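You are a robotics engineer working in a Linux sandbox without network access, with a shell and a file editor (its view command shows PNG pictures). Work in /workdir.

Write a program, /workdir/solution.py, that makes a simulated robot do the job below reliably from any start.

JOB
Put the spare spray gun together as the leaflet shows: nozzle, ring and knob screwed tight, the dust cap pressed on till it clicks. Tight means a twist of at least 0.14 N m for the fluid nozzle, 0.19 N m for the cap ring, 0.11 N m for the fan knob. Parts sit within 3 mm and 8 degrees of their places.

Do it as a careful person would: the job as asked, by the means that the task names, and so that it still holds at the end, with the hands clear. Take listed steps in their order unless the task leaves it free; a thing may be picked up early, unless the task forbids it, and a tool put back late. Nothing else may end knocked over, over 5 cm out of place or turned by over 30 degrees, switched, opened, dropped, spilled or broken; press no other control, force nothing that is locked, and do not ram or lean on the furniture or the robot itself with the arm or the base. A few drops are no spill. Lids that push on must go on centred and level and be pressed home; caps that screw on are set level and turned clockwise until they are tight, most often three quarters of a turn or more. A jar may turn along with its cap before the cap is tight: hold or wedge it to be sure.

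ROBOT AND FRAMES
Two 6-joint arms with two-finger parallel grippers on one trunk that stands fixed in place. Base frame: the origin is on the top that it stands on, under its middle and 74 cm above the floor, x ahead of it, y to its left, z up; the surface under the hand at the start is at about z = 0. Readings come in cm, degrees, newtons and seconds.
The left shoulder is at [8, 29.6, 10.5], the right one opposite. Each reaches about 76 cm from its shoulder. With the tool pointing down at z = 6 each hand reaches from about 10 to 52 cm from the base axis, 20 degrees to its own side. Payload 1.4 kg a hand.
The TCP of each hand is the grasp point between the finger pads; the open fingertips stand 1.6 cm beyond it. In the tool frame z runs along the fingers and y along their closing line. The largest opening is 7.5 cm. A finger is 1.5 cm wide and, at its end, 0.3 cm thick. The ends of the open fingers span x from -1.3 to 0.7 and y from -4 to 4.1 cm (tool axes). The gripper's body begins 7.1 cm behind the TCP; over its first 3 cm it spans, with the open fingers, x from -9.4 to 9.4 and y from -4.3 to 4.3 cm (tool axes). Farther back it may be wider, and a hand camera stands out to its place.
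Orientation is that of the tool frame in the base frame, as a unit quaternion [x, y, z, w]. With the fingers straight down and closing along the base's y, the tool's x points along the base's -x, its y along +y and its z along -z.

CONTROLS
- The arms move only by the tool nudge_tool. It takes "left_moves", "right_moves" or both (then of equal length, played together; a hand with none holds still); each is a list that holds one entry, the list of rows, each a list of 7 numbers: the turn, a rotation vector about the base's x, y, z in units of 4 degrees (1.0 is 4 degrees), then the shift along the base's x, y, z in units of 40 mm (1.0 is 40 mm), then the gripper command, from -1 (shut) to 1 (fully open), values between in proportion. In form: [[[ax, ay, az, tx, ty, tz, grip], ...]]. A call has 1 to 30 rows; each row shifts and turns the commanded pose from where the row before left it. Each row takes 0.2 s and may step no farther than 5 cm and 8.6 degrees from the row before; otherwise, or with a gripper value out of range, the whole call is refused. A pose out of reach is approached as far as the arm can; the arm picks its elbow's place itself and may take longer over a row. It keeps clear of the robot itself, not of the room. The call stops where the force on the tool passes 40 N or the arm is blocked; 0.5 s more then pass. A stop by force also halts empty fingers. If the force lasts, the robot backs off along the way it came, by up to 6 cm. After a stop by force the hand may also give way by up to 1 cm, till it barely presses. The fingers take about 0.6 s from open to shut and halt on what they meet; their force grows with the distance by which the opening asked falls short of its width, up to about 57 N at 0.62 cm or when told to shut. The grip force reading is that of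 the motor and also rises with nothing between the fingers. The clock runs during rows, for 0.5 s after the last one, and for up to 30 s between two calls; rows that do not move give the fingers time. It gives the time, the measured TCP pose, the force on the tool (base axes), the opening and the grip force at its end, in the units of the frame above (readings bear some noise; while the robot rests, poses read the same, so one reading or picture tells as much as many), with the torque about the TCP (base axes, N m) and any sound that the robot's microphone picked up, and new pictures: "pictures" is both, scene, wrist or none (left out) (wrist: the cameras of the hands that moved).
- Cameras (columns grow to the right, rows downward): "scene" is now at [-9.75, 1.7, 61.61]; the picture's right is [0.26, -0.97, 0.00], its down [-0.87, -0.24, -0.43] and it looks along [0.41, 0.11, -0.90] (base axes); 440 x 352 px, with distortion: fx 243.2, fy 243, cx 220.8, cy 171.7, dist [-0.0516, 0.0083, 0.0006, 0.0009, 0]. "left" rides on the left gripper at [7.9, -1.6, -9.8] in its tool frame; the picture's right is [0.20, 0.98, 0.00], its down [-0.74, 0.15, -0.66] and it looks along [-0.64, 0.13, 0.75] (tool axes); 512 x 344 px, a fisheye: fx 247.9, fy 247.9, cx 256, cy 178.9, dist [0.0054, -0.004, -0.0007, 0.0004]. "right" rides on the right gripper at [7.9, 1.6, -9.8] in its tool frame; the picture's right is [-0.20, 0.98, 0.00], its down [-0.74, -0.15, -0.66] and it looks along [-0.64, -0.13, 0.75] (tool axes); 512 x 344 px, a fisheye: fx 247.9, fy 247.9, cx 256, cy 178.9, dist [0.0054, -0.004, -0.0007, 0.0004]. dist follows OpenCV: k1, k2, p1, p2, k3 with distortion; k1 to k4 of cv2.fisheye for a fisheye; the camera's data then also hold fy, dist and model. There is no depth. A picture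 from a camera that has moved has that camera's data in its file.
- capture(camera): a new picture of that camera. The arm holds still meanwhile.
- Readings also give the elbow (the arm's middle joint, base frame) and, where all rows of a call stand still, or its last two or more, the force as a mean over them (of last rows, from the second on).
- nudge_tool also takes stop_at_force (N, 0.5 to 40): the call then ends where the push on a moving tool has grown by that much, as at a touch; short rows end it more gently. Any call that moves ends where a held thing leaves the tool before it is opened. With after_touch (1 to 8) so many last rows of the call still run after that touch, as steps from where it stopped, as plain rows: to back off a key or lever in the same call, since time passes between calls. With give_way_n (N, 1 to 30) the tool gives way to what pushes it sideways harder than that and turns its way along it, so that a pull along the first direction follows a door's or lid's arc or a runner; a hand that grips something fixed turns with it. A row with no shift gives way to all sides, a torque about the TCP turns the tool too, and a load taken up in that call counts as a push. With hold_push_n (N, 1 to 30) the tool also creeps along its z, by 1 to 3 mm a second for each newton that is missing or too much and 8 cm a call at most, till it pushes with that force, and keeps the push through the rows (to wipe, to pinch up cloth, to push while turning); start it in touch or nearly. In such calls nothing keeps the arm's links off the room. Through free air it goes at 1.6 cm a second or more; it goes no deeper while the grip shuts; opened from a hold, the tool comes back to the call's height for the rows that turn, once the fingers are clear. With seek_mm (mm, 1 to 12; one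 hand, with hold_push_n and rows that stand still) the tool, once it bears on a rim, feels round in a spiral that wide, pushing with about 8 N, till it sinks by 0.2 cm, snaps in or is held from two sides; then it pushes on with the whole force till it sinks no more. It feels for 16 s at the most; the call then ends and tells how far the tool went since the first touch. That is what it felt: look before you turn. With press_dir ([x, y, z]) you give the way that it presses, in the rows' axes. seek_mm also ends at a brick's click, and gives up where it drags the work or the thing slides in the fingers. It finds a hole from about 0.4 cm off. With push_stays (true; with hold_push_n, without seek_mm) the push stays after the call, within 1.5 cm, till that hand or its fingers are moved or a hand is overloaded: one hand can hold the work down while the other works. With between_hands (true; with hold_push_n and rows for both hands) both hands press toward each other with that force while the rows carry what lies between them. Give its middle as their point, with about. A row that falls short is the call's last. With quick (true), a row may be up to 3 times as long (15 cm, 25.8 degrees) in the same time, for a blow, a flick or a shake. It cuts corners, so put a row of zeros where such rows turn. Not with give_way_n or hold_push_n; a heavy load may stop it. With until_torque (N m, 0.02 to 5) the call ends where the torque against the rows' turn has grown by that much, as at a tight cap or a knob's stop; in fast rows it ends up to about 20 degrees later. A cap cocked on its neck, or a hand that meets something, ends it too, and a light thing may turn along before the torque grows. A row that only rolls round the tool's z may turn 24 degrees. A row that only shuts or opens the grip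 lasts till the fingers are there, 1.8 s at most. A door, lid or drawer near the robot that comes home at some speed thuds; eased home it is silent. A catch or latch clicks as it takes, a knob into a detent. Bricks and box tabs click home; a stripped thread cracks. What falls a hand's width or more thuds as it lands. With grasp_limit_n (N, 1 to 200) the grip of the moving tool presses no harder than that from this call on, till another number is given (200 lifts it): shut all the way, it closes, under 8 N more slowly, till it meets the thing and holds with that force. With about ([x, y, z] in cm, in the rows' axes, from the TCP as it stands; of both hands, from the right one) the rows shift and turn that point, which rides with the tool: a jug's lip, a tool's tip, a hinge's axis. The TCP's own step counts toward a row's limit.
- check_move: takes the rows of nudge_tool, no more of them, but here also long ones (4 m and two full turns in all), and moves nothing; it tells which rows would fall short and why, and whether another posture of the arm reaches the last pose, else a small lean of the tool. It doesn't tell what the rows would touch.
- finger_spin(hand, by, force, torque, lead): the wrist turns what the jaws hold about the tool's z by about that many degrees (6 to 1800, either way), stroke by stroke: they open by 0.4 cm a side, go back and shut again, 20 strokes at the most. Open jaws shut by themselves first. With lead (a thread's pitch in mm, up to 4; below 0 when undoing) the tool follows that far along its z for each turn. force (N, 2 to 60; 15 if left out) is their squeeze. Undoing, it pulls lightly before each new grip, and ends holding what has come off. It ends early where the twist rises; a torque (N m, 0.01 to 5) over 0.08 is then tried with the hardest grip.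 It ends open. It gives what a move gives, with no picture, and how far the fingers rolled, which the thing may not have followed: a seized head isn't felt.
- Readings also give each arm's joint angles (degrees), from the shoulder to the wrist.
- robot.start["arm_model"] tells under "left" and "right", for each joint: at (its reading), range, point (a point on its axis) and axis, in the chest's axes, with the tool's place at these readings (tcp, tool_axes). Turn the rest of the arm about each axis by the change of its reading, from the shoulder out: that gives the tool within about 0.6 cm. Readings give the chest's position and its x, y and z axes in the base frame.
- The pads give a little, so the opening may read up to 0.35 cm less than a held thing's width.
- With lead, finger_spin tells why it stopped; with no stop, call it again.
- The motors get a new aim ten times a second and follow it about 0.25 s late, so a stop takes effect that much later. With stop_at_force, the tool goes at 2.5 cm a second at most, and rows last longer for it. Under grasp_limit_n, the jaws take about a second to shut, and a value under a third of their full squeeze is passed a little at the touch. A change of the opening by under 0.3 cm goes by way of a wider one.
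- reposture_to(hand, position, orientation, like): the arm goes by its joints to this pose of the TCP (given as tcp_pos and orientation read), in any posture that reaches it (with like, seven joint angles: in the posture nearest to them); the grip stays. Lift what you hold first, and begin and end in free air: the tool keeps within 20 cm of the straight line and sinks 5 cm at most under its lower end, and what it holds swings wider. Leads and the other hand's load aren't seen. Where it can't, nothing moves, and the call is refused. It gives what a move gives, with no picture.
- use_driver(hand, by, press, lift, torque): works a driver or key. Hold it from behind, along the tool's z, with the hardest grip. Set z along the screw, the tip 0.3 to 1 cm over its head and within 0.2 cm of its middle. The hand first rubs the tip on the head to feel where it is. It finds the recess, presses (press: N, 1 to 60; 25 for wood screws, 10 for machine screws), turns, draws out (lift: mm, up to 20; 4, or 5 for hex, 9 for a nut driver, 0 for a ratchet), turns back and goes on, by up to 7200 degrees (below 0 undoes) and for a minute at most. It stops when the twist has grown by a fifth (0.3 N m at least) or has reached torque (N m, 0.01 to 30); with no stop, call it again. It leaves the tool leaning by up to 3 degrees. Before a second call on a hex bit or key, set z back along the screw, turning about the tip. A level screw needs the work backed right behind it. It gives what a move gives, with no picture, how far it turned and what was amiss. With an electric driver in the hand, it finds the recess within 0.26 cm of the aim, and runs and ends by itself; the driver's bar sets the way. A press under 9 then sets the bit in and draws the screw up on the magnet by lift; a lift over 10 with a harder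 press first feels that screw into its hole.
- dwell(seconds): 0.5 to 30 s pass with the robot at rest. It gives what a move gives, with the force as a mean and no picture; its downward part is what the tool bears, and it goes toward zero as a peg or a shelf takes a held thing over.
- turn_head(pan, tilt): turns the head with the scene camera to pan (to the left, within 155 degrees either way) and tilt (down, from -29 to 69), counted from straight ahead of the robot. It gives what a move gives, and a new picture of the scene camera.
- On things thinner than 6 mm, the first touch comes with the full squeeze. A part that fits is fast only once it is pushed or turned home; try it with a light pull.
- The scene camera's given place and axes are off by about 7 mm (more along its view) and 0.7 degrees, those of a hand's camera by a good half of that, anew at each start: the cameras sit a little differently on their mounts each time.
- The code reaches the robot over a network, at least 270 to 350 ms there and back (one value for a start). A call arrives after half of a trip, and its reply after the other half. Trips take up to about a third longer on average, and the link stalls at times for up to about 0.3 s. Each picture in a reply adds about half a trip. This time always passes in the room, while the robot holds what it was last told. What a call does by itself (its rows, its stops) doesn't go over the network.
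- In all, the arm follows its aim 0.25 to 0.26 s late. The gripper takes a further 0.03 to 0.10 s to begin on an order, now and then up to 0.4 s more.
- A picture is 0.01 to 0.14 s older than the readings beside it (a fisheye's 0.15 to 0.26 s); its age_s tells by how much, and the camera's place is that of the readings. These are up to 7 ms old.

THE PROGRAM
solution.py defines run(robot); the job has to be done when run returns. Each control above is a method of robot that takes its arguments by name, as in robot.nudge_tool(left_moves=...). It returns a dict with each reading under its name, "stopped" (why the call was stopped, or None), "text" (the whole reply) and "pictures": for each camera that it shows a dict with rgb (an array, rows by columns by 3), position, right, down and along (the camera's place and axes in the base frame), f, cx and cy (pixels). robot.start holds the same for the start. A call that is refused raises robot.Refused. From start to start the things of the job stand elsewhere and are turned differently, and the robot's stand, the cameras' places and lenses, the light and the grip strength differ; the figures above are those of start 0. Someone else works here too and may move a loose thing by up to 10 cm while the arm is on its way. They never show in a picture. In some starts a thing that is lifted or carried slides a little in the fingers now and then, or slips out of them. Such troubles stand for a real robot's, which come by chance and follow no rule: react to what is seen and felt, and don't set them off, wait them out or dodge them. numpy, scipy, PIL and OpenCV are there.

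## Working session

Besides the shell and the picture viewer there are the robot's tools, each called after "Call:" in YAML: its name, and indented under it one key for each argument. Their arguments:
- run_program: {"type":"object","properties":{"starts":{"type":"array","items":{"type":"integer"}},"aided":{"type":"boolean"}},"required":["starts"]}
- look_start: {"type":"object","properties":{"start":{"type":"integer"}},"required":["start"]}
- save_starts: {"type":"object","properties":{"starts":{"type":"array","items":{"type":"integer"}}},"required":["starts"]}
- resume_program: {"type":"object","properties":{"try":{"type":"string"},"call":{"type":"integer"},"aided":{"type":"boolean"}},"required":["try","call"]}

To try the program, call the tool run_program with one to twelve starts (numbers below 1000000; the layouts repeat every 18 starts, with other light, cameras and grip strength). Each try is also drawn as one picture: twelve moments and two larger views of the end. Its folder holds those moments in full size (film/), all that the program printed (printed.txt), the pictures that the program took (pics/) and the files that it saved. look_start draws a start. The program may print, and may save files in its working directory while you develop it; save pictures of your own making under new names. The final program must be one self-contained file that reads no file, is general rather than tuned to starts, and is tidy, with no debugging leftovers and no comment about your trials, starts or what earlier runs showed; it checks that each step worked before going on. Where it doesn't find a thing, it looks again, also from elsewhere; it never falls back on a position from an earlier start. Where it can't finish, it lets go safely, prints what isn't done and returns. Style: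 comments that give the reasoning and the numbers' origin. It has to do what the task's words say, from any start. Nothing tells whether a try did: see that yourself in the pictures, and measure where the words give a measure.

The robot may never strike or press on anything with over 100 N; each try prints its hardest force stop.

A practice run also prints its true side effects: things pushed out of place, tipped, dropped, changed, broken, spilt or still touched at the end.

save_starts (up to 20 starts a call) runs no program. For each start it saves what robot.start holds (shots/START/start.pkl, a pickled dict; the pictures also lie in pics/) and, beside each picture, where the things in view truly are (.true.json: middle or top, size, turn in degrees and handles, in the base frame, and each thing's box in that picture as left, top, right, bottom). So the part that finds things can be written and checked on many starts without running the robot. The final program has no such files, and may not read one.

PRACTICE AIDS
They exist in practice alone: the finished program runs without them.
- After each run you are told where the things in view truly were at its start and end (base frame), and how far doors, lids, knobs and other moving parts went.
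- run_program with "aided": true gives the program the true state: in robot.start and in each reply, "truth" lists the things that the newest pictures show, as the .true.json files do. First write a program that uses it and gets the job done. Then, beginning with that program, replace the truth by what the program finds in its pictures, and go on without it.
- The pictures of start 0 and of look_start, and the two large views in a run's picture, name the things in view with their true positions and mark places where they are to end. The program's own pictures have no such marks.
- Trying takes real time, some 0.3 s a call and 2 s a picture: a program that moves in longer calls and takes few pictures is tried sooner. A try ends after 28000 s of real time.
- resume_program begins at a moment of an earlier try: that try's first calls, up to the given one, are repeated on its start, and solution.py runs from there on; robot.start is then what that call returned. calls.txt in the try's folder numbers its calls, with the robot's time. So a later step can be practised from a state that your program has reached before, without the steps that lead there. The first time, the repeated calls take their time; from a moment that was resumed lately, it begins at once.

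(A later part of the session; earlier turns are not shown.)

View /workdir/tmp/m0.png

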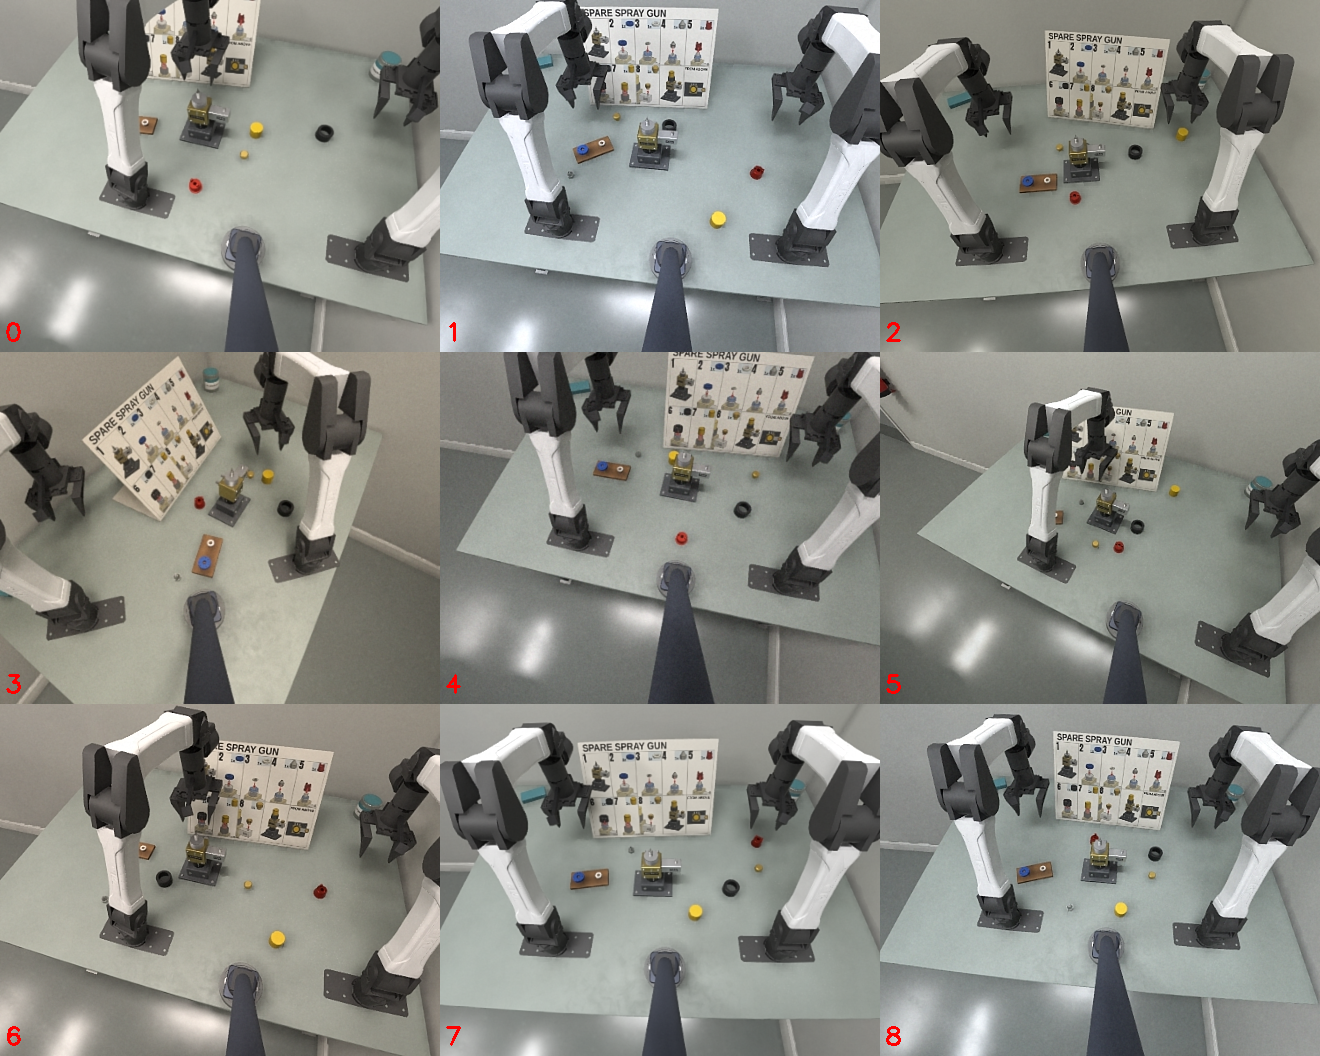

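View /workdir/tmp/m1.png

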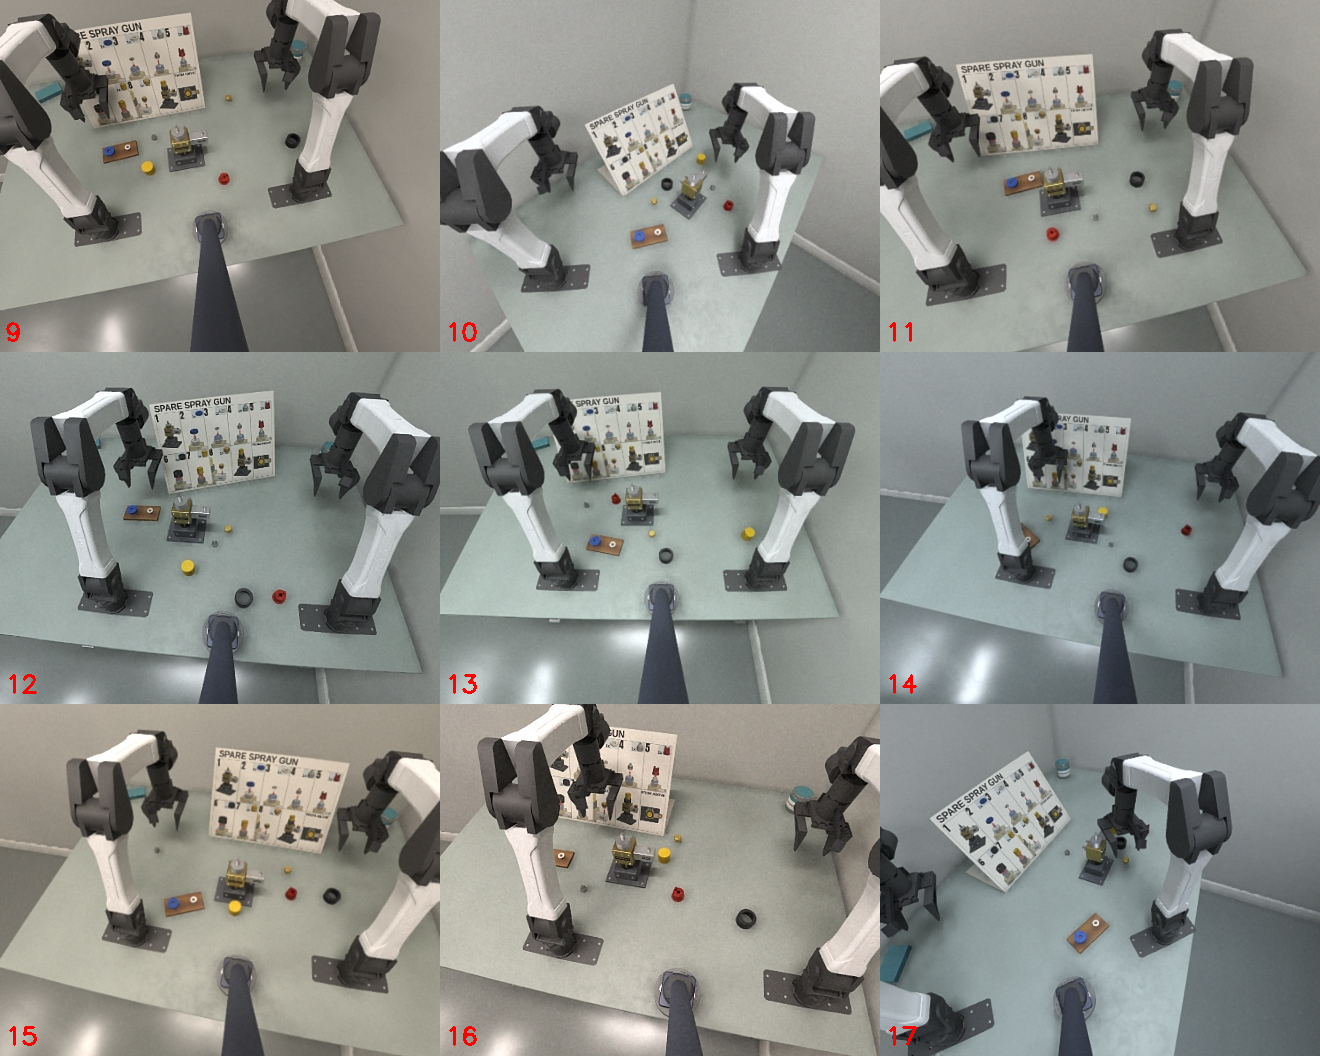

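```bash
cd /workdir; cat > tmp/base.py <<'E'
import numpy as np, cv2, pickle, time
from scipy.spatial.transform import Rotation as Rot
DOWN = Rot.from_quat([0,1,0,0])
def ori(yaw=0,pitch=0,roll=0):
    # pitch>0 : fingers point forward
    return Rot.from_euler('z',yaw,degrees=True)*Rot.from_euler('y',-pitch,degrees=True)*Rot.from_euler('x',roll,degrees=True)*DOWN
class Arm:
    def __init__(s,robot,h):
        s.r=robot; s.h=h; s.last=robot.start; s.grip=1.0
        s.cp=s.p.copy(); s.cR=s.R
    @property
    def p(s): return np.array(s.last[s.h+'_tcp_pos'],float)
    @property
    def R(s): return Rot.from_quat(s.last[s.h+'_orientation'])
    def rows(s,rows,**kw):
        s.last=s.r.nudge_tool(**{s.h+'_moves':[[list(map(float,r)) for r in rows]]},**kw)
        return s.last
    def go(s,p,R=None,step=3.0,astep=7,hold=1,fromcmd=False,**kw):
        p=np.array(p,float); p0,R0=(s.cp,s.cR) if fromcmd else (s.p,s.R)
        R=R0 if R is None else R
        d=p-p0; w=(R*R0.inv()).as_rotvec(degrees=True)
        n=int(max(1,np.ceil(np.linalg.norm(d)/step),np.ceil(np.linalg.norm(w)/astep)))
        rows=[[*(w/n/4),*(d/n/4),s.grip]]*n+[[0]*6+[s.grip]]*hold
        while len(rows)>30:
            s.rows(rows[:30]); rows=rows[30:]
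        r=s.rows(rows,**kw); s.cp=p; s.cR=R
        print(s.h,'go',np.round(p,2),'->',s.p,'err',np.round(s.p-p,2),'rot err',np.round((s.R*R.inv()).as_rotvec(degrees=True),1),r['stopped'],r[s.h+'_ft_force'])
        return r
E
cat tmp/base.py > solution.py; cat >> solution.py <<'E'
def run(robot):
    L=Arm(robot,'left'); R=Arm(robot,'right')
    print(robot.start.get('truth'))
    L.go([35,25,22],ori(0,0))
    print(L.last['text'])
    for z,x in ((22,49.5),(12,44)):
        for y in (22,14,6,-2,-10):
            L.go([x,y,z],ori(-8,25),pictures='wrist') if z>20 else None
    L.go([40,22,22],ori(-8,25))
    for y in (22,14,6,-2,-10):
        L.go([43.5,y,12.5+ (0 if y>15 else 0)],ori(-8,25),pictures='wrist') if y>15 else None
    L.go([35,25,22],ori(0,0))
    R.go([35,-25,22],ori(0,0))
    R.go([43.5,-12,12.5],ori(8,25),pictures='wrist')
    R.go([35,-25,22],ori(0,0))
    for y in (14,6,-2):
        L.go([40,y,24],ori(-8,10))
        L.go([44,y,17],ori(-8,10),pictures='wrist')
    L.go([40,y,24],ori(-8,10))
    L.go([30,5,22],ori(0,0),pictures='both')
    L.go([33,5,19],ori(0,0),pictures='wrist')
E
```

```text
(no output)
```

Call:
run_program:
  starts: [7]
  aided: true

```text
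start 7: the program ran to its end; ended at 32 s after 21 calls; force stops 0; side effects: none; picture: runs/003_start7/film.png
truly, at the start (base frame, cm): air baffle middle [26.2, 27.3, 2.2], turned -81.0 degrees; nozzle seal middle [27.1, 21.2, 2.0], turned -81.0 degrees; air cap middle [42.2, -31.4, 1.8], turned -123.0 degrees; fluid nozzle middle [38.1, 12.1, 1.1], turned -83.0 degrees; cap ring middle [23.7, -19.7, 1.4], turned 97.0 degrees; dust cap middle [15.4, -8.4, 1.7], turned 4.0 degrees; fan knob middle [31.1, -29.7, 1.1], turned 82.0 degrees; peg board middle [26.6, 24.3, 1.2], turned -81.0 degrees; leaflet middle [54.1, 5.8, 13.3], turned -87.0 degrees; sealed lacquer tin middle [65.5, -49.0, 3.9], turned -130.0 degrees; painted swatch middle [66.5, 56.0, 0.9], turned -65.0 degrees
truly, at the end (base frame, cm): air baffle middle [26.2, 27.3, 2.2], turned -81.0 degrees; nozzle seal middle [27.1, 21.2, 2.0], turned -81.0 degrees; air cap middle [42.2, -31.4, 1.8], turned -123.0 degrees; fluid nozzle middle [38.1, 12.1, 1.1], turned -83.0 degrees; cap ring middle [23.7, -19.7, 1.4], turned 97.0 degrees; dust cap middle [15.4, -8.4, 1.7], turned 4.0 degrees; fan knob middle [31.1, -29.7, 1.1], turned 82.0 degrees; leaflet middle [54.1, 5.8, 13.3], turned -87.0 degrees; peg board middle [26.6, 24.3, 1.2], turned -81.0 degrees; sealed lacquer tin middle [65.5, -49.0, 3.9], turned -130.0 degrees
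20.0]
chest position: [0.0, -0.0, 10.51]
chest axes: [[1.0, 0.0, 0.0], [0.0, 1.0, 0.0], [0.0, 0.0, 1.0]]
head pan, tilt: [0.8, 59.6]
left go [49.5 22.  22. ] -> [49.11 21.95 22.53] err [-0.39 -0.05  0.53] rot err [-0.3 -0.3  0.7] None [-5.0, 1.0, -2.8]
left go [49.5 14.  22. ] -> [49.54 15.79 22.07] err [0.04 1.79 0.07] rot err [-0.2 -0.6 -0.8] None [4.3, -0.7, 3.1]
left go [49.5  6.  22. ] -> [49.37 14.64 21.91] err [-0.13  8.64 -0.09] rot err [ 0.1 -1.  -0.5] None [3.2, -1.0, 2.5]
left go [49.5 -2.  22. ] -> [49.34 13.81 21.91] err [-0.16 15.81 -0.09] rot err [ 0.1 -1.1 -0.7] None [0.7, 1.3, -0.2]
left go [ 49.5 -10.   22. ] -> [49.11 12.87 21.82] err [-0.39 22.87 -0.18] rot err [-0.2 -1.2 -1. ] None [-1.8, 0.9, -0.1]
left go [40. 22. 22.] -> [40.27 21.72 20.64] err [ 0.27 -0.28 -1.36] rot err [0.5 1.2 0.8] None [-3.2, 0.1, -5.2]
left go [43.5 22.  12.5] -> [43.5  22.1  14.03] err [0.   0.1  1.53] rot err [-0.1 -1.6 -0.1] None [-0.3, -0.2, 1.8]
left go [35. 25. 22.] -> [37.14 24.36 19.36] err [ 2.14 -0.64 -2.64] rot err [-0.3 -6.8 -2.8] None [-5.3, 0.4, -4.9]
right go [ 35. -25.  22.] -> [ 38.06 -28.1   15.04] err [ 3.06 -3.1  -6.96] rot err [0.3 1.6 0.1] None [0.5, -0.6, -1.0]
right go [ 43.5 -12.   12.5] -> [ 43.43 -11.91  13.08] err [-0.07  0.09  0.58] rot err [ 0.5 -0.3 -0. ] None [1.8, 0.5, 1.2]
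right go [ 35. -25.  22.] -> [ 37.36 -21.29  18.91] err [ 2.36  3.71 -3.09] rot err [-0.3 -6.7  2.4] None [0.3, 1.2, -1.5]
left go [40. 14. 24.] -> [37.28 23.77 19.62] err [-2.72  9.77 -4.38] rot err [-0.3  2.7  5.5] None [-5.4, 2.6, -4.1]
left go [44. 14. 17.] -> [42.95 14.97 17.26] err [-1.05  0.97  0.26] rot err [-0.6  0.5  0.3] None [-2.6, 1.7, -1.0]
left go [40.  6. 24.] -> [42.85 14.6  17.32] err [ 2.85  8.6  -6.68] rot err [-0.8  0.3  0.2] None [-4.0, 3.4, -3.0]
left go [44.  6. 17.] -> [43.07 13.56 17.33] err [-0.93  7.56  0.33] rot err [-0.7 -0.5 -0. ] None [1.6, 0.4, 1.1]
left go [40. -2. 24.] -> [42.84 12.69 17.18] err [ 2.84 14.69 -6.82] rot err [-0.8 -0.8 -0. ] None [6.6, -2.0, 3.6]
left go [44. -2. 17.] -> [42.71 11.86 17.31] err [-1.29 13.86  0.31] rot err [-1.  -1.2 -0. ] None [-4.5, 3.4, -2.4]
left go [40. -2. 24.] -> [42.68 11.53 17.32] err [ 2.68 13.53 -6.68] rot err [-1.1 -1.3 -0. ] None [-3.4, 2.9, -2.8]
left go [30.  5. 22.] -> [41.67 10.94 16.9 ] err [11.67  5.94 -5.1 ] rot err [ -1.5 -10.2  -7.1] None [7.0, -3.1, 2.9]
left go [33.  5. 19.] -> [40.92 10.43 17.04] err [ 7.92  5.43 -1.96] rot err [-1.4 -9.6 -6.4] None [-0.1, -0.1, -0.7]
```

```bash
cd /workdir; ls runs/003_start7 runs/003_start7/pics; head -c 2500 runs/003_start7/printed.txt; cat runs/003_start7/calls.txt | head -30
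```

```text
runs/003_start7:
calls.txt
film
film.png
pics
printed.txt
solution.py

runs/003_start7/pics:
000_left.json
000_left.png
000_right.json
000_right.png
000_scene.json
000_scene.png
002_left.json
002_left.png
003_left.json
003_left.png
004_left.json
004_left.png
006_left.json
006_left.png
007_left.json
007_left.png
009_left.json
009_left.png
013_right.json
013_right.png
017_left.json
017_left.png
020_left.json
020_left.png
022_left.json
022_left.png
025_left.json
025_left.png
025_scene.json
025_scene.png
026_left.json
026_left.png
[{'name': 'air baffle', 'centre': [26.2, 27.3, 2.2], 'size': [3.5, 3.5, 0.8], 'yaw': -81.0, 'tilt': 0, 'foot_top_z': [1.8, 2.6]}, {'name': 'nozzle seal', 'centre': [27.1, 21.2, 2.0], 'size': [2.0, 2.0, 0.4], 'yaw': -81.0, 'tilt': 0, 'foot_top_z': [1.8, 2.2]}, {'name': 'air cap', 'centre': [42.2, -31.4, 1.8], 'size': [3.6, 3.6, 3.6], 'yaw': -123.0, 'tilt': 0, 'foot_top_z': [0.0, 3.6]}, {'name': 'fluid nozzle', 'centre': [38.1, 12.1, 1.1], 'size': [1.9, 2.2, 2.2], 'yaw': -83.0, 'tilt': 0, 'foot_top_z': [0.0, 2.2]}, {'name': 'cap ring', 'centre': [23.7, -19.7, 1.4], 'size': [4.8, 4.8, 2.8], 'yaw': 97.0, 'tilt': 0, 'foot_top_z': [0.0, 2.8]}, {'name': 'dust cap', 'centre': [15.4, -8.4, 1.7], 'size': [3.7, 3.7, 3.4], 'yaw': 4.0, 'tilt': 0, 'foot_top_z': [0.0, 3.5]}, {'name': 'fan knob', 'centre': [31.1, -29.7, 1.1], 'size': [2.4, 2.4, 2.2], 'yaw': 82.0, 'tilt': 0, 'foot_top_z': [0.0, 2.2]}, {'name': 'peg board', 'centre': [26.6, 24.3, 1.2], 'size': [12.0, 6.0, 2.4], 'yaw': -81.0, 'tilt': 0, 'foot_top_z': [0.0, 2.4]}, {'name': 'leaflet', 'centre': [54.1, 5.8, 13.3], 'size': [42.0, 19.3, 26.5], 'yaw': -87.0, 'tilt': 0, 'foot_top_z': [0.0, 26.5]}, {'name': 'sealed lacquer tin', 'centre': [65.5, -49.0, 3.9], 'size': [7.2, 7.2, 7.7], 'yaw': -130.0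, 'tilt': 0, 'foot_top_z': [0.0, 7.7]}, {'name': 'painted swatch', 'centre': [66.5, 56.0, 0.9], 'size': [10.0, 5.6, 1.8], 'yaw': -65.0, 'tilt': 0, 'foot_top_z': [0.0, 1.8]}]
left go [35. 25. 22.] -> [37.65 27.81 15.54] err [ 2.65  2.81 -6.46] rot err [-0.3  1.   0.1] None [-1.6, 0.2, -1.3]
time_s: 1.1
left_tcp_pos: [37.65, 27.81, 15.54]
left_orientation: [-0.001, 1.0, -0.003, -0.009]
left_ft_force: [-1.6, 0.2, -1.3]
left_moment: [-0.02, -0.05, -0.05]
left_finger_gap: 7.5
left_finger_force: 0.1
left_joint angles: [3.3, 21.6, 0.0, 72.1, 87.4, 89.7, 3.4]
left_elbow: [17.7, 29.31, 35.1]
left hand out of reach, approached as far as the arm can: row 2 (row 2: joint 4 at its end (1 is at the shoulder); short by 1.1 cm and 0.0 degrees)
right_tcp_pos: [39.53, -29.56, 12.21]
right_orientation: [-0.001, 1.0, 0.003, -0.018]
right_ft_force: [0.7, 0.4, 0.1]
right_moment: [0.02, -0.02, 0.0]
right_finger_gap: 7.5
right_finger_force: 0.0
right_joint angles: [0.5, 26.2, 0.0, 73.2, 82.7, 89.6, 0.4]
right_elbow: [19.69, -29.9, 34.21]
left joints allow a turn about the tool's z of: [120.0, -120.0]
chest position: [0.0, -0.0, 10.51]
chest axes: [[1.0, 0.0, 0.0], [0.0, 1.0, 0.0], [0.0, 0.0, 1.0]]
head pan, tilt: [0.8, 59.6]
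left go [49.5 22.  22. 1 1.1 s nudge_tool
2 3.2 s nudge_tool
3 4.8 s nudge_tool
4 6.3 s nudge_tool
5 7.6 s nudge_tool
6 8.8 s nudge_tool
7 11.1 s nudge_tool
8 12.7 s nudge_tool
9 14.5 s nudge_tool
10 15.8 s nudge_tool
11 18.1 s nudge_tool
12 20.2 s nudge_tool
13 21.4 s nudge_tool
14 23.3 s nudge_tool
15 24.6 s nudge_tool
16 25.7 s nudge_tool
17 26.9 s nudge_tool
18 28.1 s nudge_tool
19 29.3 s nudge_tool
20 30.4 s nudge_tool
21 31.9 s nudge_tool
```

View /workdir/runs/003_start7/film.png

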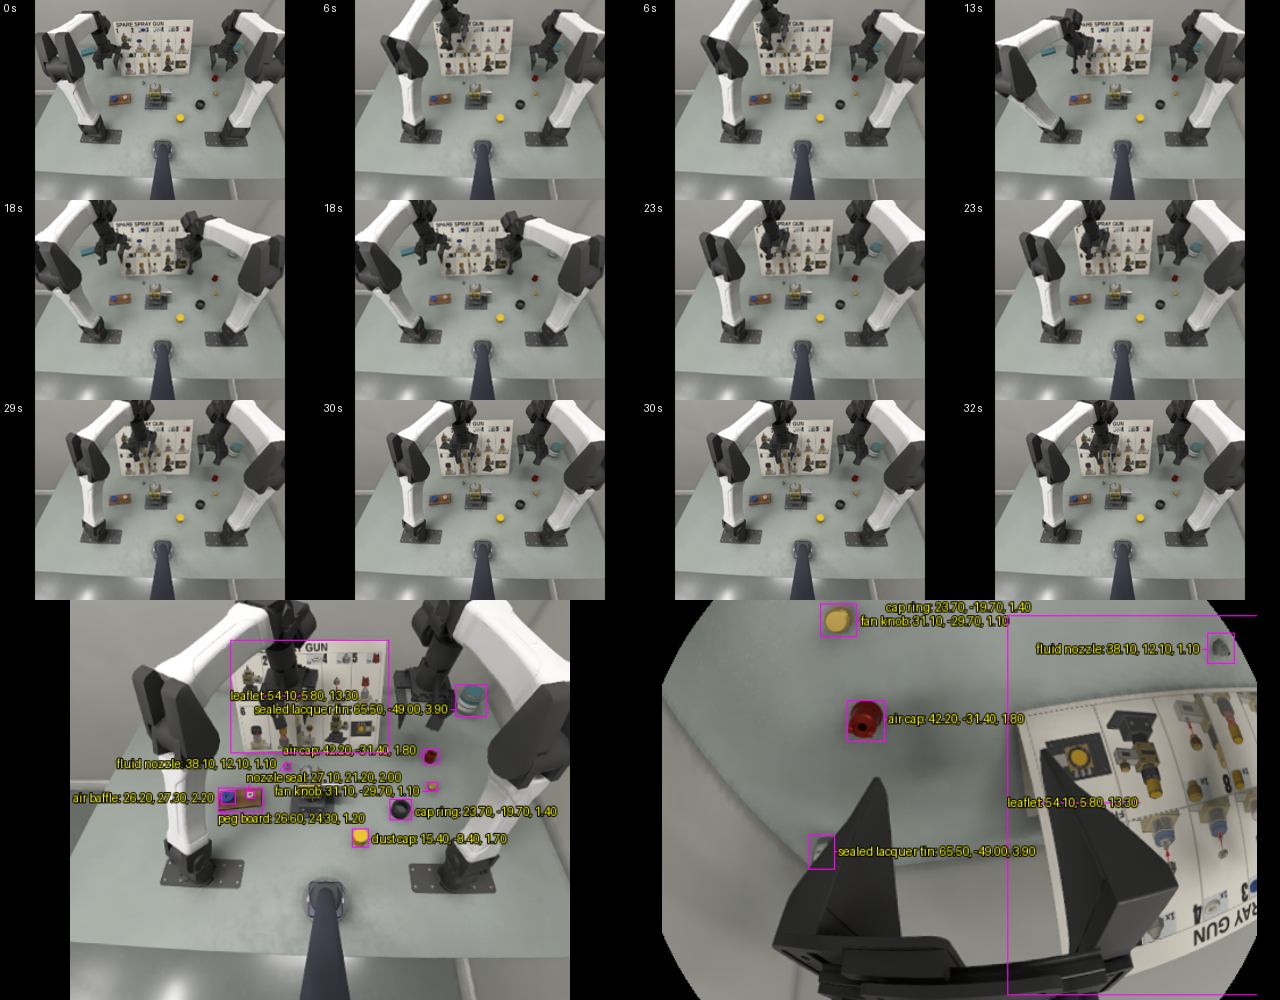

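```bash
cd /workdir; cat > tmp/mo.py <<'E'
import sys,cv2,numpy as np
# usage: mo.py out cols scale rot files...
out,cols,sc,rot=sys.argv[1],int(sys.argv[2]),float(sys.argv[3]),int(sys.argv[4])
ims=[]
for f in sys.argv[5:]:
    im=cv2.imread(f)
    if rot: im=im[::-1,::-1].copy()
    im=cv2.resize(im,None,fx=sc,fy=sc,interpolation=cv2.INTER_CUBIC)
    cv2.putText(im,f.split('/')[-1][:-4],(3,14),0,0.5,(0,255,255),1)
    ims.append(im)
H=max(i.shape[0] for i in ims);W=max(i.shape[1] for i in ims)
ims=[cv2.copyMakeBorder(i,0,H-i.shape[0],0,W-i.shape[1],0) for i in ims]
while len(ims)%cols: ims.append(ims[0]*0)
cv2.imwrite(out,np.vstack([np.hstack(ims[i:i+cols]) for i in range(0,len(ims),cols)]))
E
cd runs/003_start7/pics; python3 /workdir/tmp/mo.py /workdir/tmp/a.png 2 1.5 1 002_left.png 007_left.png 009_left.png 013_right.png 022_left.png 026_left.png
```

```text
(no output)
```

View /workdir/tmp/a.png

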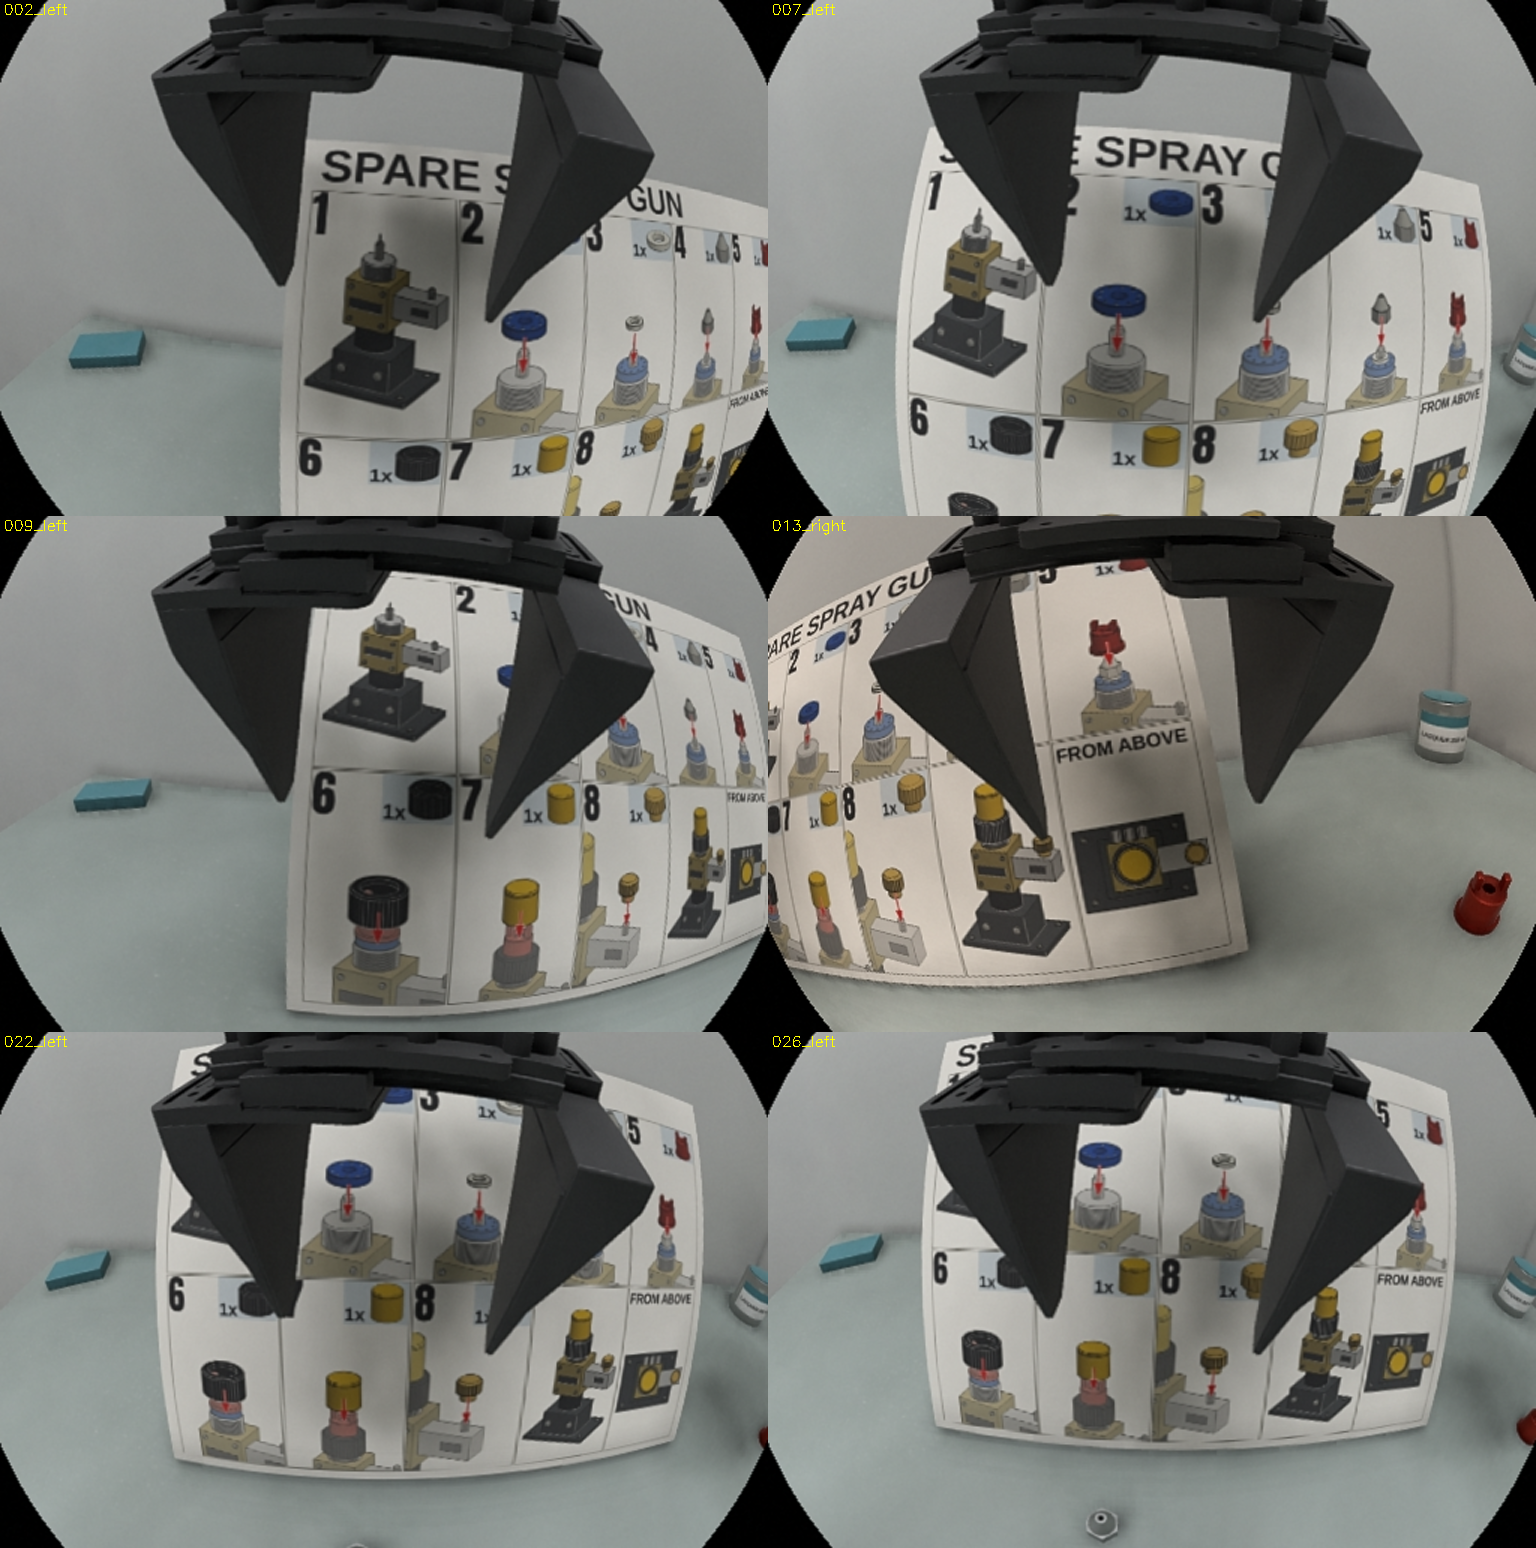

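```bash
cd /workdir; cat > tmp/kin.py <<'E'
import numpy as np
from scipy.spatial.transform import Rotation as Rot
def rotm(axis,ang):
    x,y,z=axis; K=np.array([[0,-z,y],[z,0,-x],[-y,x,0]])
    return np.eye(3)+np.sin(ang)*K+(1-np.cos(ang))*K@K
class Kin:
    IDX=[0,1,3,4,5,6]
    def __init__(s,start,h):
        m=start['arm_model'][h]; c=np.array(start['chest position'])
        s.at=np.array(m['at'])[s.IDX]; s.rng=np.array(m['range'])[s.IDX]
        s.pt=np.array(m['point'])[s.IDX]+c; s.ax=np.array(m['axis'])[s.IDX]
        s.ax/=np.linalg.norm(s.ax,axis=1)[:,None]
        s.tcp=np.array(m['tcp'])+c; s.R=np.array(m['tool_axes']).T
    def fk(s,q,full=False):
        R=np.eye(3); t=np.zeros(3); P=[];A=[]
        for i in range(6):
            P.append(R@s.pt[i]+t); A.append(R@s.ax[i])
            Ri=rotm(s.ax[i],np.radians(q[i]-s.at[i]))
            t=t+R@(s.pt[i]-Ri@s.pt[i]); R=R@Ri
        p=R@s.tcp+t
        return (p,R@s.R,np.array(P),np.array(A)) if full else (p,R@s.R)
    def ik(s,p,R,q=None):
        q=np.array(s.at if q is None else q,float)
        for it in range(60):
            pp,RR,P,A=s.fk(q,True)
            e=np.r_[p-pp,20*Rot.from_matrix(R@RR.T).as_rotvec()]
            if np.linalg.norm(e)<1e-3: return q
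            J=np.vstack([np.cross(A,pp-P).T,20*A.T])
            d=np.degrees(np.linalg.solve(J.T@J+0.01*np.eye(6),J.T@e))
            q+=d*min(1,20/np.abs(d).max())
        return None
    def margin(s,q):
        return -99 if q is None else min((q-s.rng[:,0]).min(),(s.rng[:,1]-q).min())
E
cat > tmp/t1.py <<'E'
import sys; sys.path.insert(0,'tmp')
from kin import *; from base import *
d=pickle.load(open('shots/7/start.pkl','rb'))
k=Kin(d,'left')
print(k.fk([3.3,21.6,72.1,87.4,89.7,3.4]))
for pitch in (0,3,6,10):
  print('pitch',pitch)
  for r in range(8,60,4):
    zs=[z for z in np.arange(0,35,.25) if k.margin(k.ik(np.array([6+r,30,z]),ori(0,pitch).as_matrix()))>0]
    print(r,(min(zs),max(zs)) if zs else None,end='; ')
  print()
E
python3 tmp/t1.py; cat runs/003_start7/pics/025_scene.json
```

```text
(array([37.62602695, 27.82603426, 15.52239308]), array([[-0.99982605, -0.00174067, -0.01962994],
       [-0.00166158,  1.00000579, -0.00401083],
       [ 0.01962362, -0.00403466, -0.99982713]]))
pitch 0
8 (np.float64(0.0), np.float64(13.75)); 12 (np.float64(0.0), np.float64(15.75)); 16 (np.float64(0.0), np.float64(17.25)); 20 (np.float64(0.0), np.float64(17.75)); 24 (np.float64(0.0), np.float64(17.75)); 28 (np.float64(0.0), np.float64(17.25)); 32 (np.float64(0.0), np.float64(16.0)); 36 (np.float64(0.0), np.float64(14.0)); 40 (np.float64(0.0), np.float64(11.0)); 44 (np.float64(0.0), np.float64(6.5)); 48 None; 52 None; 56 None; 
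pitch 3
8 (np.float64(0.0), np.float64(14.25)); 12 (np.float64(0.0), np.float64(16.5)); 16 (np.float64(0.0), np.float64(18.0)); 20 (np.float64(0.0), np.float64(18.75)); 24 (np.float64(0.0), np.float64(19.0)); 28 (np.float64(0.0), np.float64(18.5)); 32 (np.float64(0.0), np.float64(17.5)); 36 (np.float64(0.0), np.float64(15.75)); 40 (np.float64(0.0), np.float64(13.0)); 44 (np.float64(0.0), np.float64(9.0)); 48 (np.float64(0.0), np.float64(1.75)); 52 None; 56 None; 
pitch 6
8 (np.float64(0.0), np.float64(14.5)); 12 (np.float64(0.0), np.float64(17.25)); 16 (np.float64(0.0), np.float64(18.75)); 20 (np.float64(0.0), np.float64(19.75)); 24 (np.float64(0.0), np.float64(20.0)); 28 (np.float64(0.0), np.float64(19.75)); 32 (np.float64(0.0), np.float64(19.0)); 36 (np.float64(0.0), np.float64(17.25)); 40 (np.float64(0.0), np.float64(14.75)); 44 (np.float64(0.0), np.float64(11.25)); 48 (np.float64(0.0), np.float64(5.0)); 52 None; 56 None; 
pitch 10
8 (np.float64(0.0), np.float64(15.25)); 12 (np.float64(0.0), np.float64(18.25)); 16 (np.float64(0.0), np.float64(20.0)); 20 (np.float64(0.0), np.float64(21.25)); 24 (np.float64(0.0), np.float64(21.75)); 28 (np.float64(0.0), np.float64(21.5)); 32 (np.float64(0.0), np.float64(20.75)); 36 (np.float64(0.0), np.float64(19.5)); 40 (np.float64(0.0), np.float64(17.25)); 44 (np.float64(0.0), np.float64(14.0)); 48 (np.float64(0.0), np.float64(8.75)); 52 None; 56 None; 
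{"position": [-8.88, 0.1, 62.2], "right": [0.0136, -0.9999, 0.0], "down": [-0.8625, -0.0117, -0.5059], "along": [0.5058, 0.0069, -0.8626], "f": 224.0, "cx": 220.8, "cy": 171.7, "fy": 223.8, "dist": [-0.0516, 0.0083, 0.0006, 0.0009, 0], "model": "radial", "age_s": 0.114}
```

```bash
cd /workdir; cat > tmp/cam.py <<'E'
import numpy as np, cv2, json
class Cam:
    def __init__(s,d,rgb=None):
        s.p=np.array(d['position'],float); M=np.array([d['right'],d['down'],d['along']],float)
        U,_,V=np.linalg.svd(M); s.M=U@V
        s.fx=d['f']; s.fy=d.get('fy',d['f']); s.cx=d['cx']; s.cy=d['cy']; s.k=np.array(d['dist'],float); s.fish=d['model']=='fisheye'
        s.rgb=d.get('rgb') if rgb is None else rgb
    def proj(s,X):
        c=(np.asarray(X,float)-s.p)@s.M.T
        return s.projc(c)
    def projc(s,c):
        x,y,z=c[...,0],c[...,1],c[...,2]; k=s.k
        if s.fish:
            r=np.hypot(x,y)+1e-12; t=np.arctan2(r,z); t2=t*t
            g=t*(1+t2*(k[0]+t2*(k[1]+t2*(k[2]+t2*k[3]))))/r
            u,v=x*g,y*g
        else:
            x=x/z;y=y/z;r2=x*x+y*y;g=1+r2*(k[0]+r2*(k[1]+r2*k[4]))
            u=x*g+2*k[2]*x*y+k[3]*(r2+2*x*x); v=y*g+k[2]*(r2+2*y*y)+2*k[3]*x*y
        return np.stack([s.fx*u+s.cx,s.fy*v+s.cy],-1)
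    def ray(s,uv):
        uv=np.asarray(uv,float); u=(uv[...,0]-s.cx)/s.fx; v=(uv[...,1]-s.cy)/s.fy; k=s.k
        if s.fish:
            td=np.hypot(u,v)+1e-12; t=td.copy()
            for _ in range(6):
                t2=t*t; t=td/(1+t2*(k[0]+t2*(k[1]+t2*(k[2]+t2*k[3]))))
            c=np.stack([u/td*np.sin(t),v/td*np.sin(t),np.cos(t)],-1)
        else:
            x,y=u.copy(),v.copy()
            for _ in range(8):
                r2=x*x+y*y;g=1+r2*(k[0]+r2*(k[1]+r2*k[4]))
                x,y=(u-2*k[2]*x*y-k[3]*(r2+2*x*x))/g,(v-k[2]*(r2+2*y*y)-2*k[3]*x*y)/g
            c=np.stack([x,y,np.ones_like(x)],-1); c/=np.linalg.norm(c,axis=-1,keepdims=True)
        return c@s.M
    def onz(s,uv,z):
        r=s.ray(uv); return s.p+r*((z-s.p[2])/r[...,2])[...,None]
def load(path):
    path=path.replace('.png','')
    return Cam(json.load(open(path+'.json')),cv2.imread(path+'.png')[...,::-1].copy())
E
cat > tmp/t2.py <<'E'
import sys; sys.path.insert(0,'tmp')
from cam import *; import pickle
ims=[]
for s in range(18):
    d=pickle.load(open(f'shots/{s}/start.pkl','rb')); c=Cam(d['pictures']['scene'])
    hsv=cv2.cvtColor(c.rgb,cv2.COLOR_RGB2HSV)
    px=[(200,115),(208,140),(199,153),(232,136),(244,115),(227,153),(199,156),(211,162),(218,153),(180,143),(252,188),(174,186),(183,163),(194,150),(202,170),(238,174),(184,147),(216,148)][s]
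    g=c.onz(np.array(px,float),7.0)
    print(s,g.round(1),'rL',np.hypot(g[0]-6,g[1]-30).round(1),'rR',np.hypot(g[0]-6,g[1]+30).round(1))
    ims.append(cv2.resize(c.rgb[px[1]-35:px[1]+35,px[0]-35:px[0]+35],None,fx=3,fy=3,interpolation=cv2.INTER_CUBIC))
cv2.imwrite('tmp/a.png',np.vstack([np.hstack(ims[i*6:i*6+6]) for i in range(3)])[...,::-1])
E
python3 tmp/t2.py
```

```text
0 [30.8 18.8  7. ] rL 27.3 rR 54.7
1 [32.1  9.   7. ] rL 33.5 rR 46.9
2 [33.2  2.6  7. ] rL 38.6 rR 42.4
3 [ 31.3 -15.9   7. ] rL 52.4 rR 29.0
4 [33.3  3.5  7. ] rL 38.1 rR 43.2
5 [33.1 19.9  7. ] rL 29.0 rR 56.8
6 [30.  18.6  7. ] rL 26.6 rR 54.2
7 [26.8  3.5  7. ] rL 33.7 rR 39.4
8 [27.6  4.5  7. ] rL 33.4 rR 40.7
9 [26.4  4.6  7. ] rL 32.6 rR 40.2
10 [ 30.9 -14.9   7. ] rL 51.4 rR 29.1
11 [27.   4.8  7. ] rL 32.9 rR 40.6
12 [31.2 15.9  7. ] rL 28.9 rR 52.4
13 [32.4  9.5  7. ] rL 33.4 rR 47.5
14 [24.7 13.5  7. ] rL 25.0 rR 47.3
15 [27.6  2.8  7. ] rL 34.7 rR 39.3
16 [33.2 19.7  7. ] rL 29.1 rR 56.6
17 [ 39.3 -23.    7. ] rL 62.5 rR 34.0
```

View /workdir/tmp/a.png

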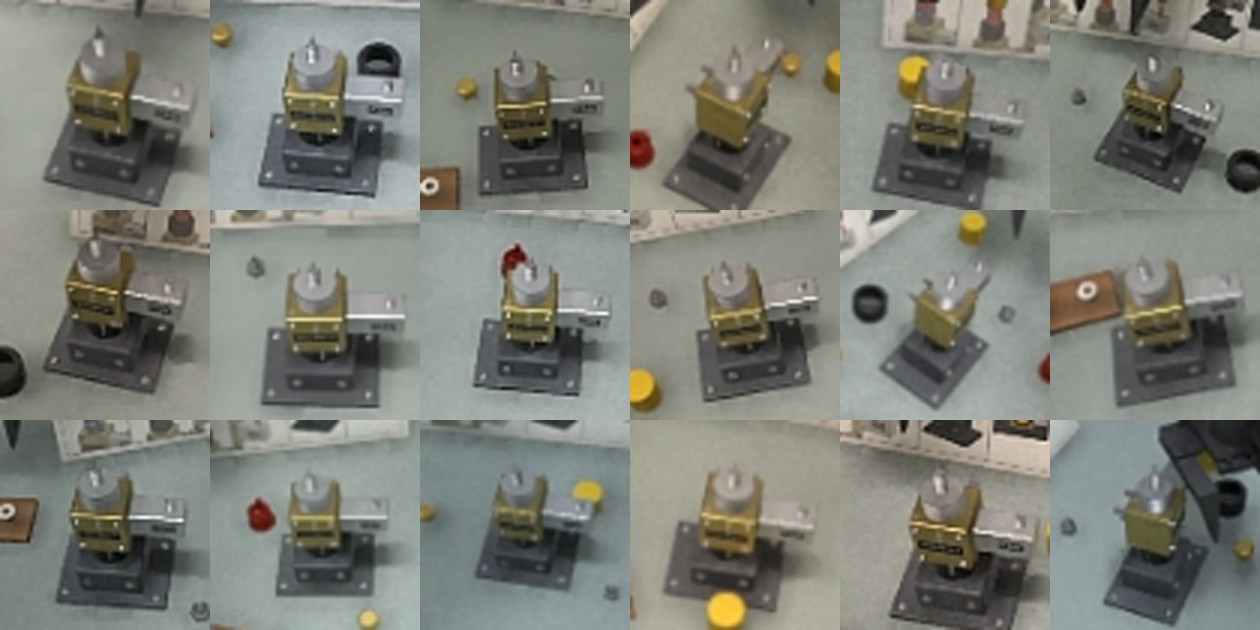

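```bash
cd /workdir; cat tmp/base.py tmp/kin.py > solution.py; cat >> solution.py <<'E'
def run(robot):
    L=Arm(robot,'left'); R=Arm(robot,'right')
    G=np.array([25.,3.3,0])
    def view(A,az,pitch,dist,z,roll=0):
        u=np.array([np.cos(np.radians(az)),np.sin(np.radians(az)),0])
        p=G-u*dist+[0,0,z]; Rm=ori(az,pitch)*Rot.from_euler('z',roll,degrees=True)
        k=Kin(robot.start,A.h); q=k.ik(p,Rm.as_matrix())
        print('margin',k.margin(q))
        if k.margin(q)>1 and __name__!='x':
            A.go(p,Rm,hold=3); robot.capture(camera=A.h)
    L.go([33,27,22],ori(-20,25))
    view(L,-55,35,5,24)
    view(L,-55,30,-2,23)
    view(L,-55,45,-5,27)
    view(L,-20,45,0,24)
    view(L,-20,60,6,22)
    view(L,-55,60,6,20)
    view(L,-55,40,9,14)
    view(L,-55,25,9,8)
    view(L,-55,40,9,20)
    view(L,-90,45,4,24)
    view(L,-90,45,8,17)
    L.go([33,27,22],ori(-20,25))
    R.go([33,-27,22],ori(20,25))
    view(R,60,35,5,24)
    view(R,60,45,-3,25)
    view(R,60,60,8,20)
    view(R,60,50,11,14)
    view(R,90,55,11,15)
    view(R,20,55,11,18)
    view(R,20,45,0,25)
    R.go([33,-27,22],ori(20,25))
E
cat > tmp/dry.py <<'E'
import pickle,sys
sys.path.insert(0,'/workdir')
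import solution as S
class Rb:
    start=pickle.load(open(f'/workdir/shots/{sys.argv[1]}/start.pkl','rb'))
    def capture(s,**k): pass
S.Arm.go=lambda *a,**k:None
S.run(Rb())
E
python3 tmp/dry.py 7
```

```text
margin 22.515780711587922
margin 20.563654761261034
margin 32.862443984280574
margin 27.603453846462493
margin 36.058497867798955
margin 41.835918171656914
margin 43.1368493079938
margin 42.37599787450222
margin 32.30923816076992
margin 21.70883412297289
margin 29.698277919123207
margin 24.89482393887733
margin 37.68566714906564
margin 44.589967630676995
margin 37.48156262938346
margin 43.12261491356449
margin 30.07543016335743
margin 22.588139563900867
```

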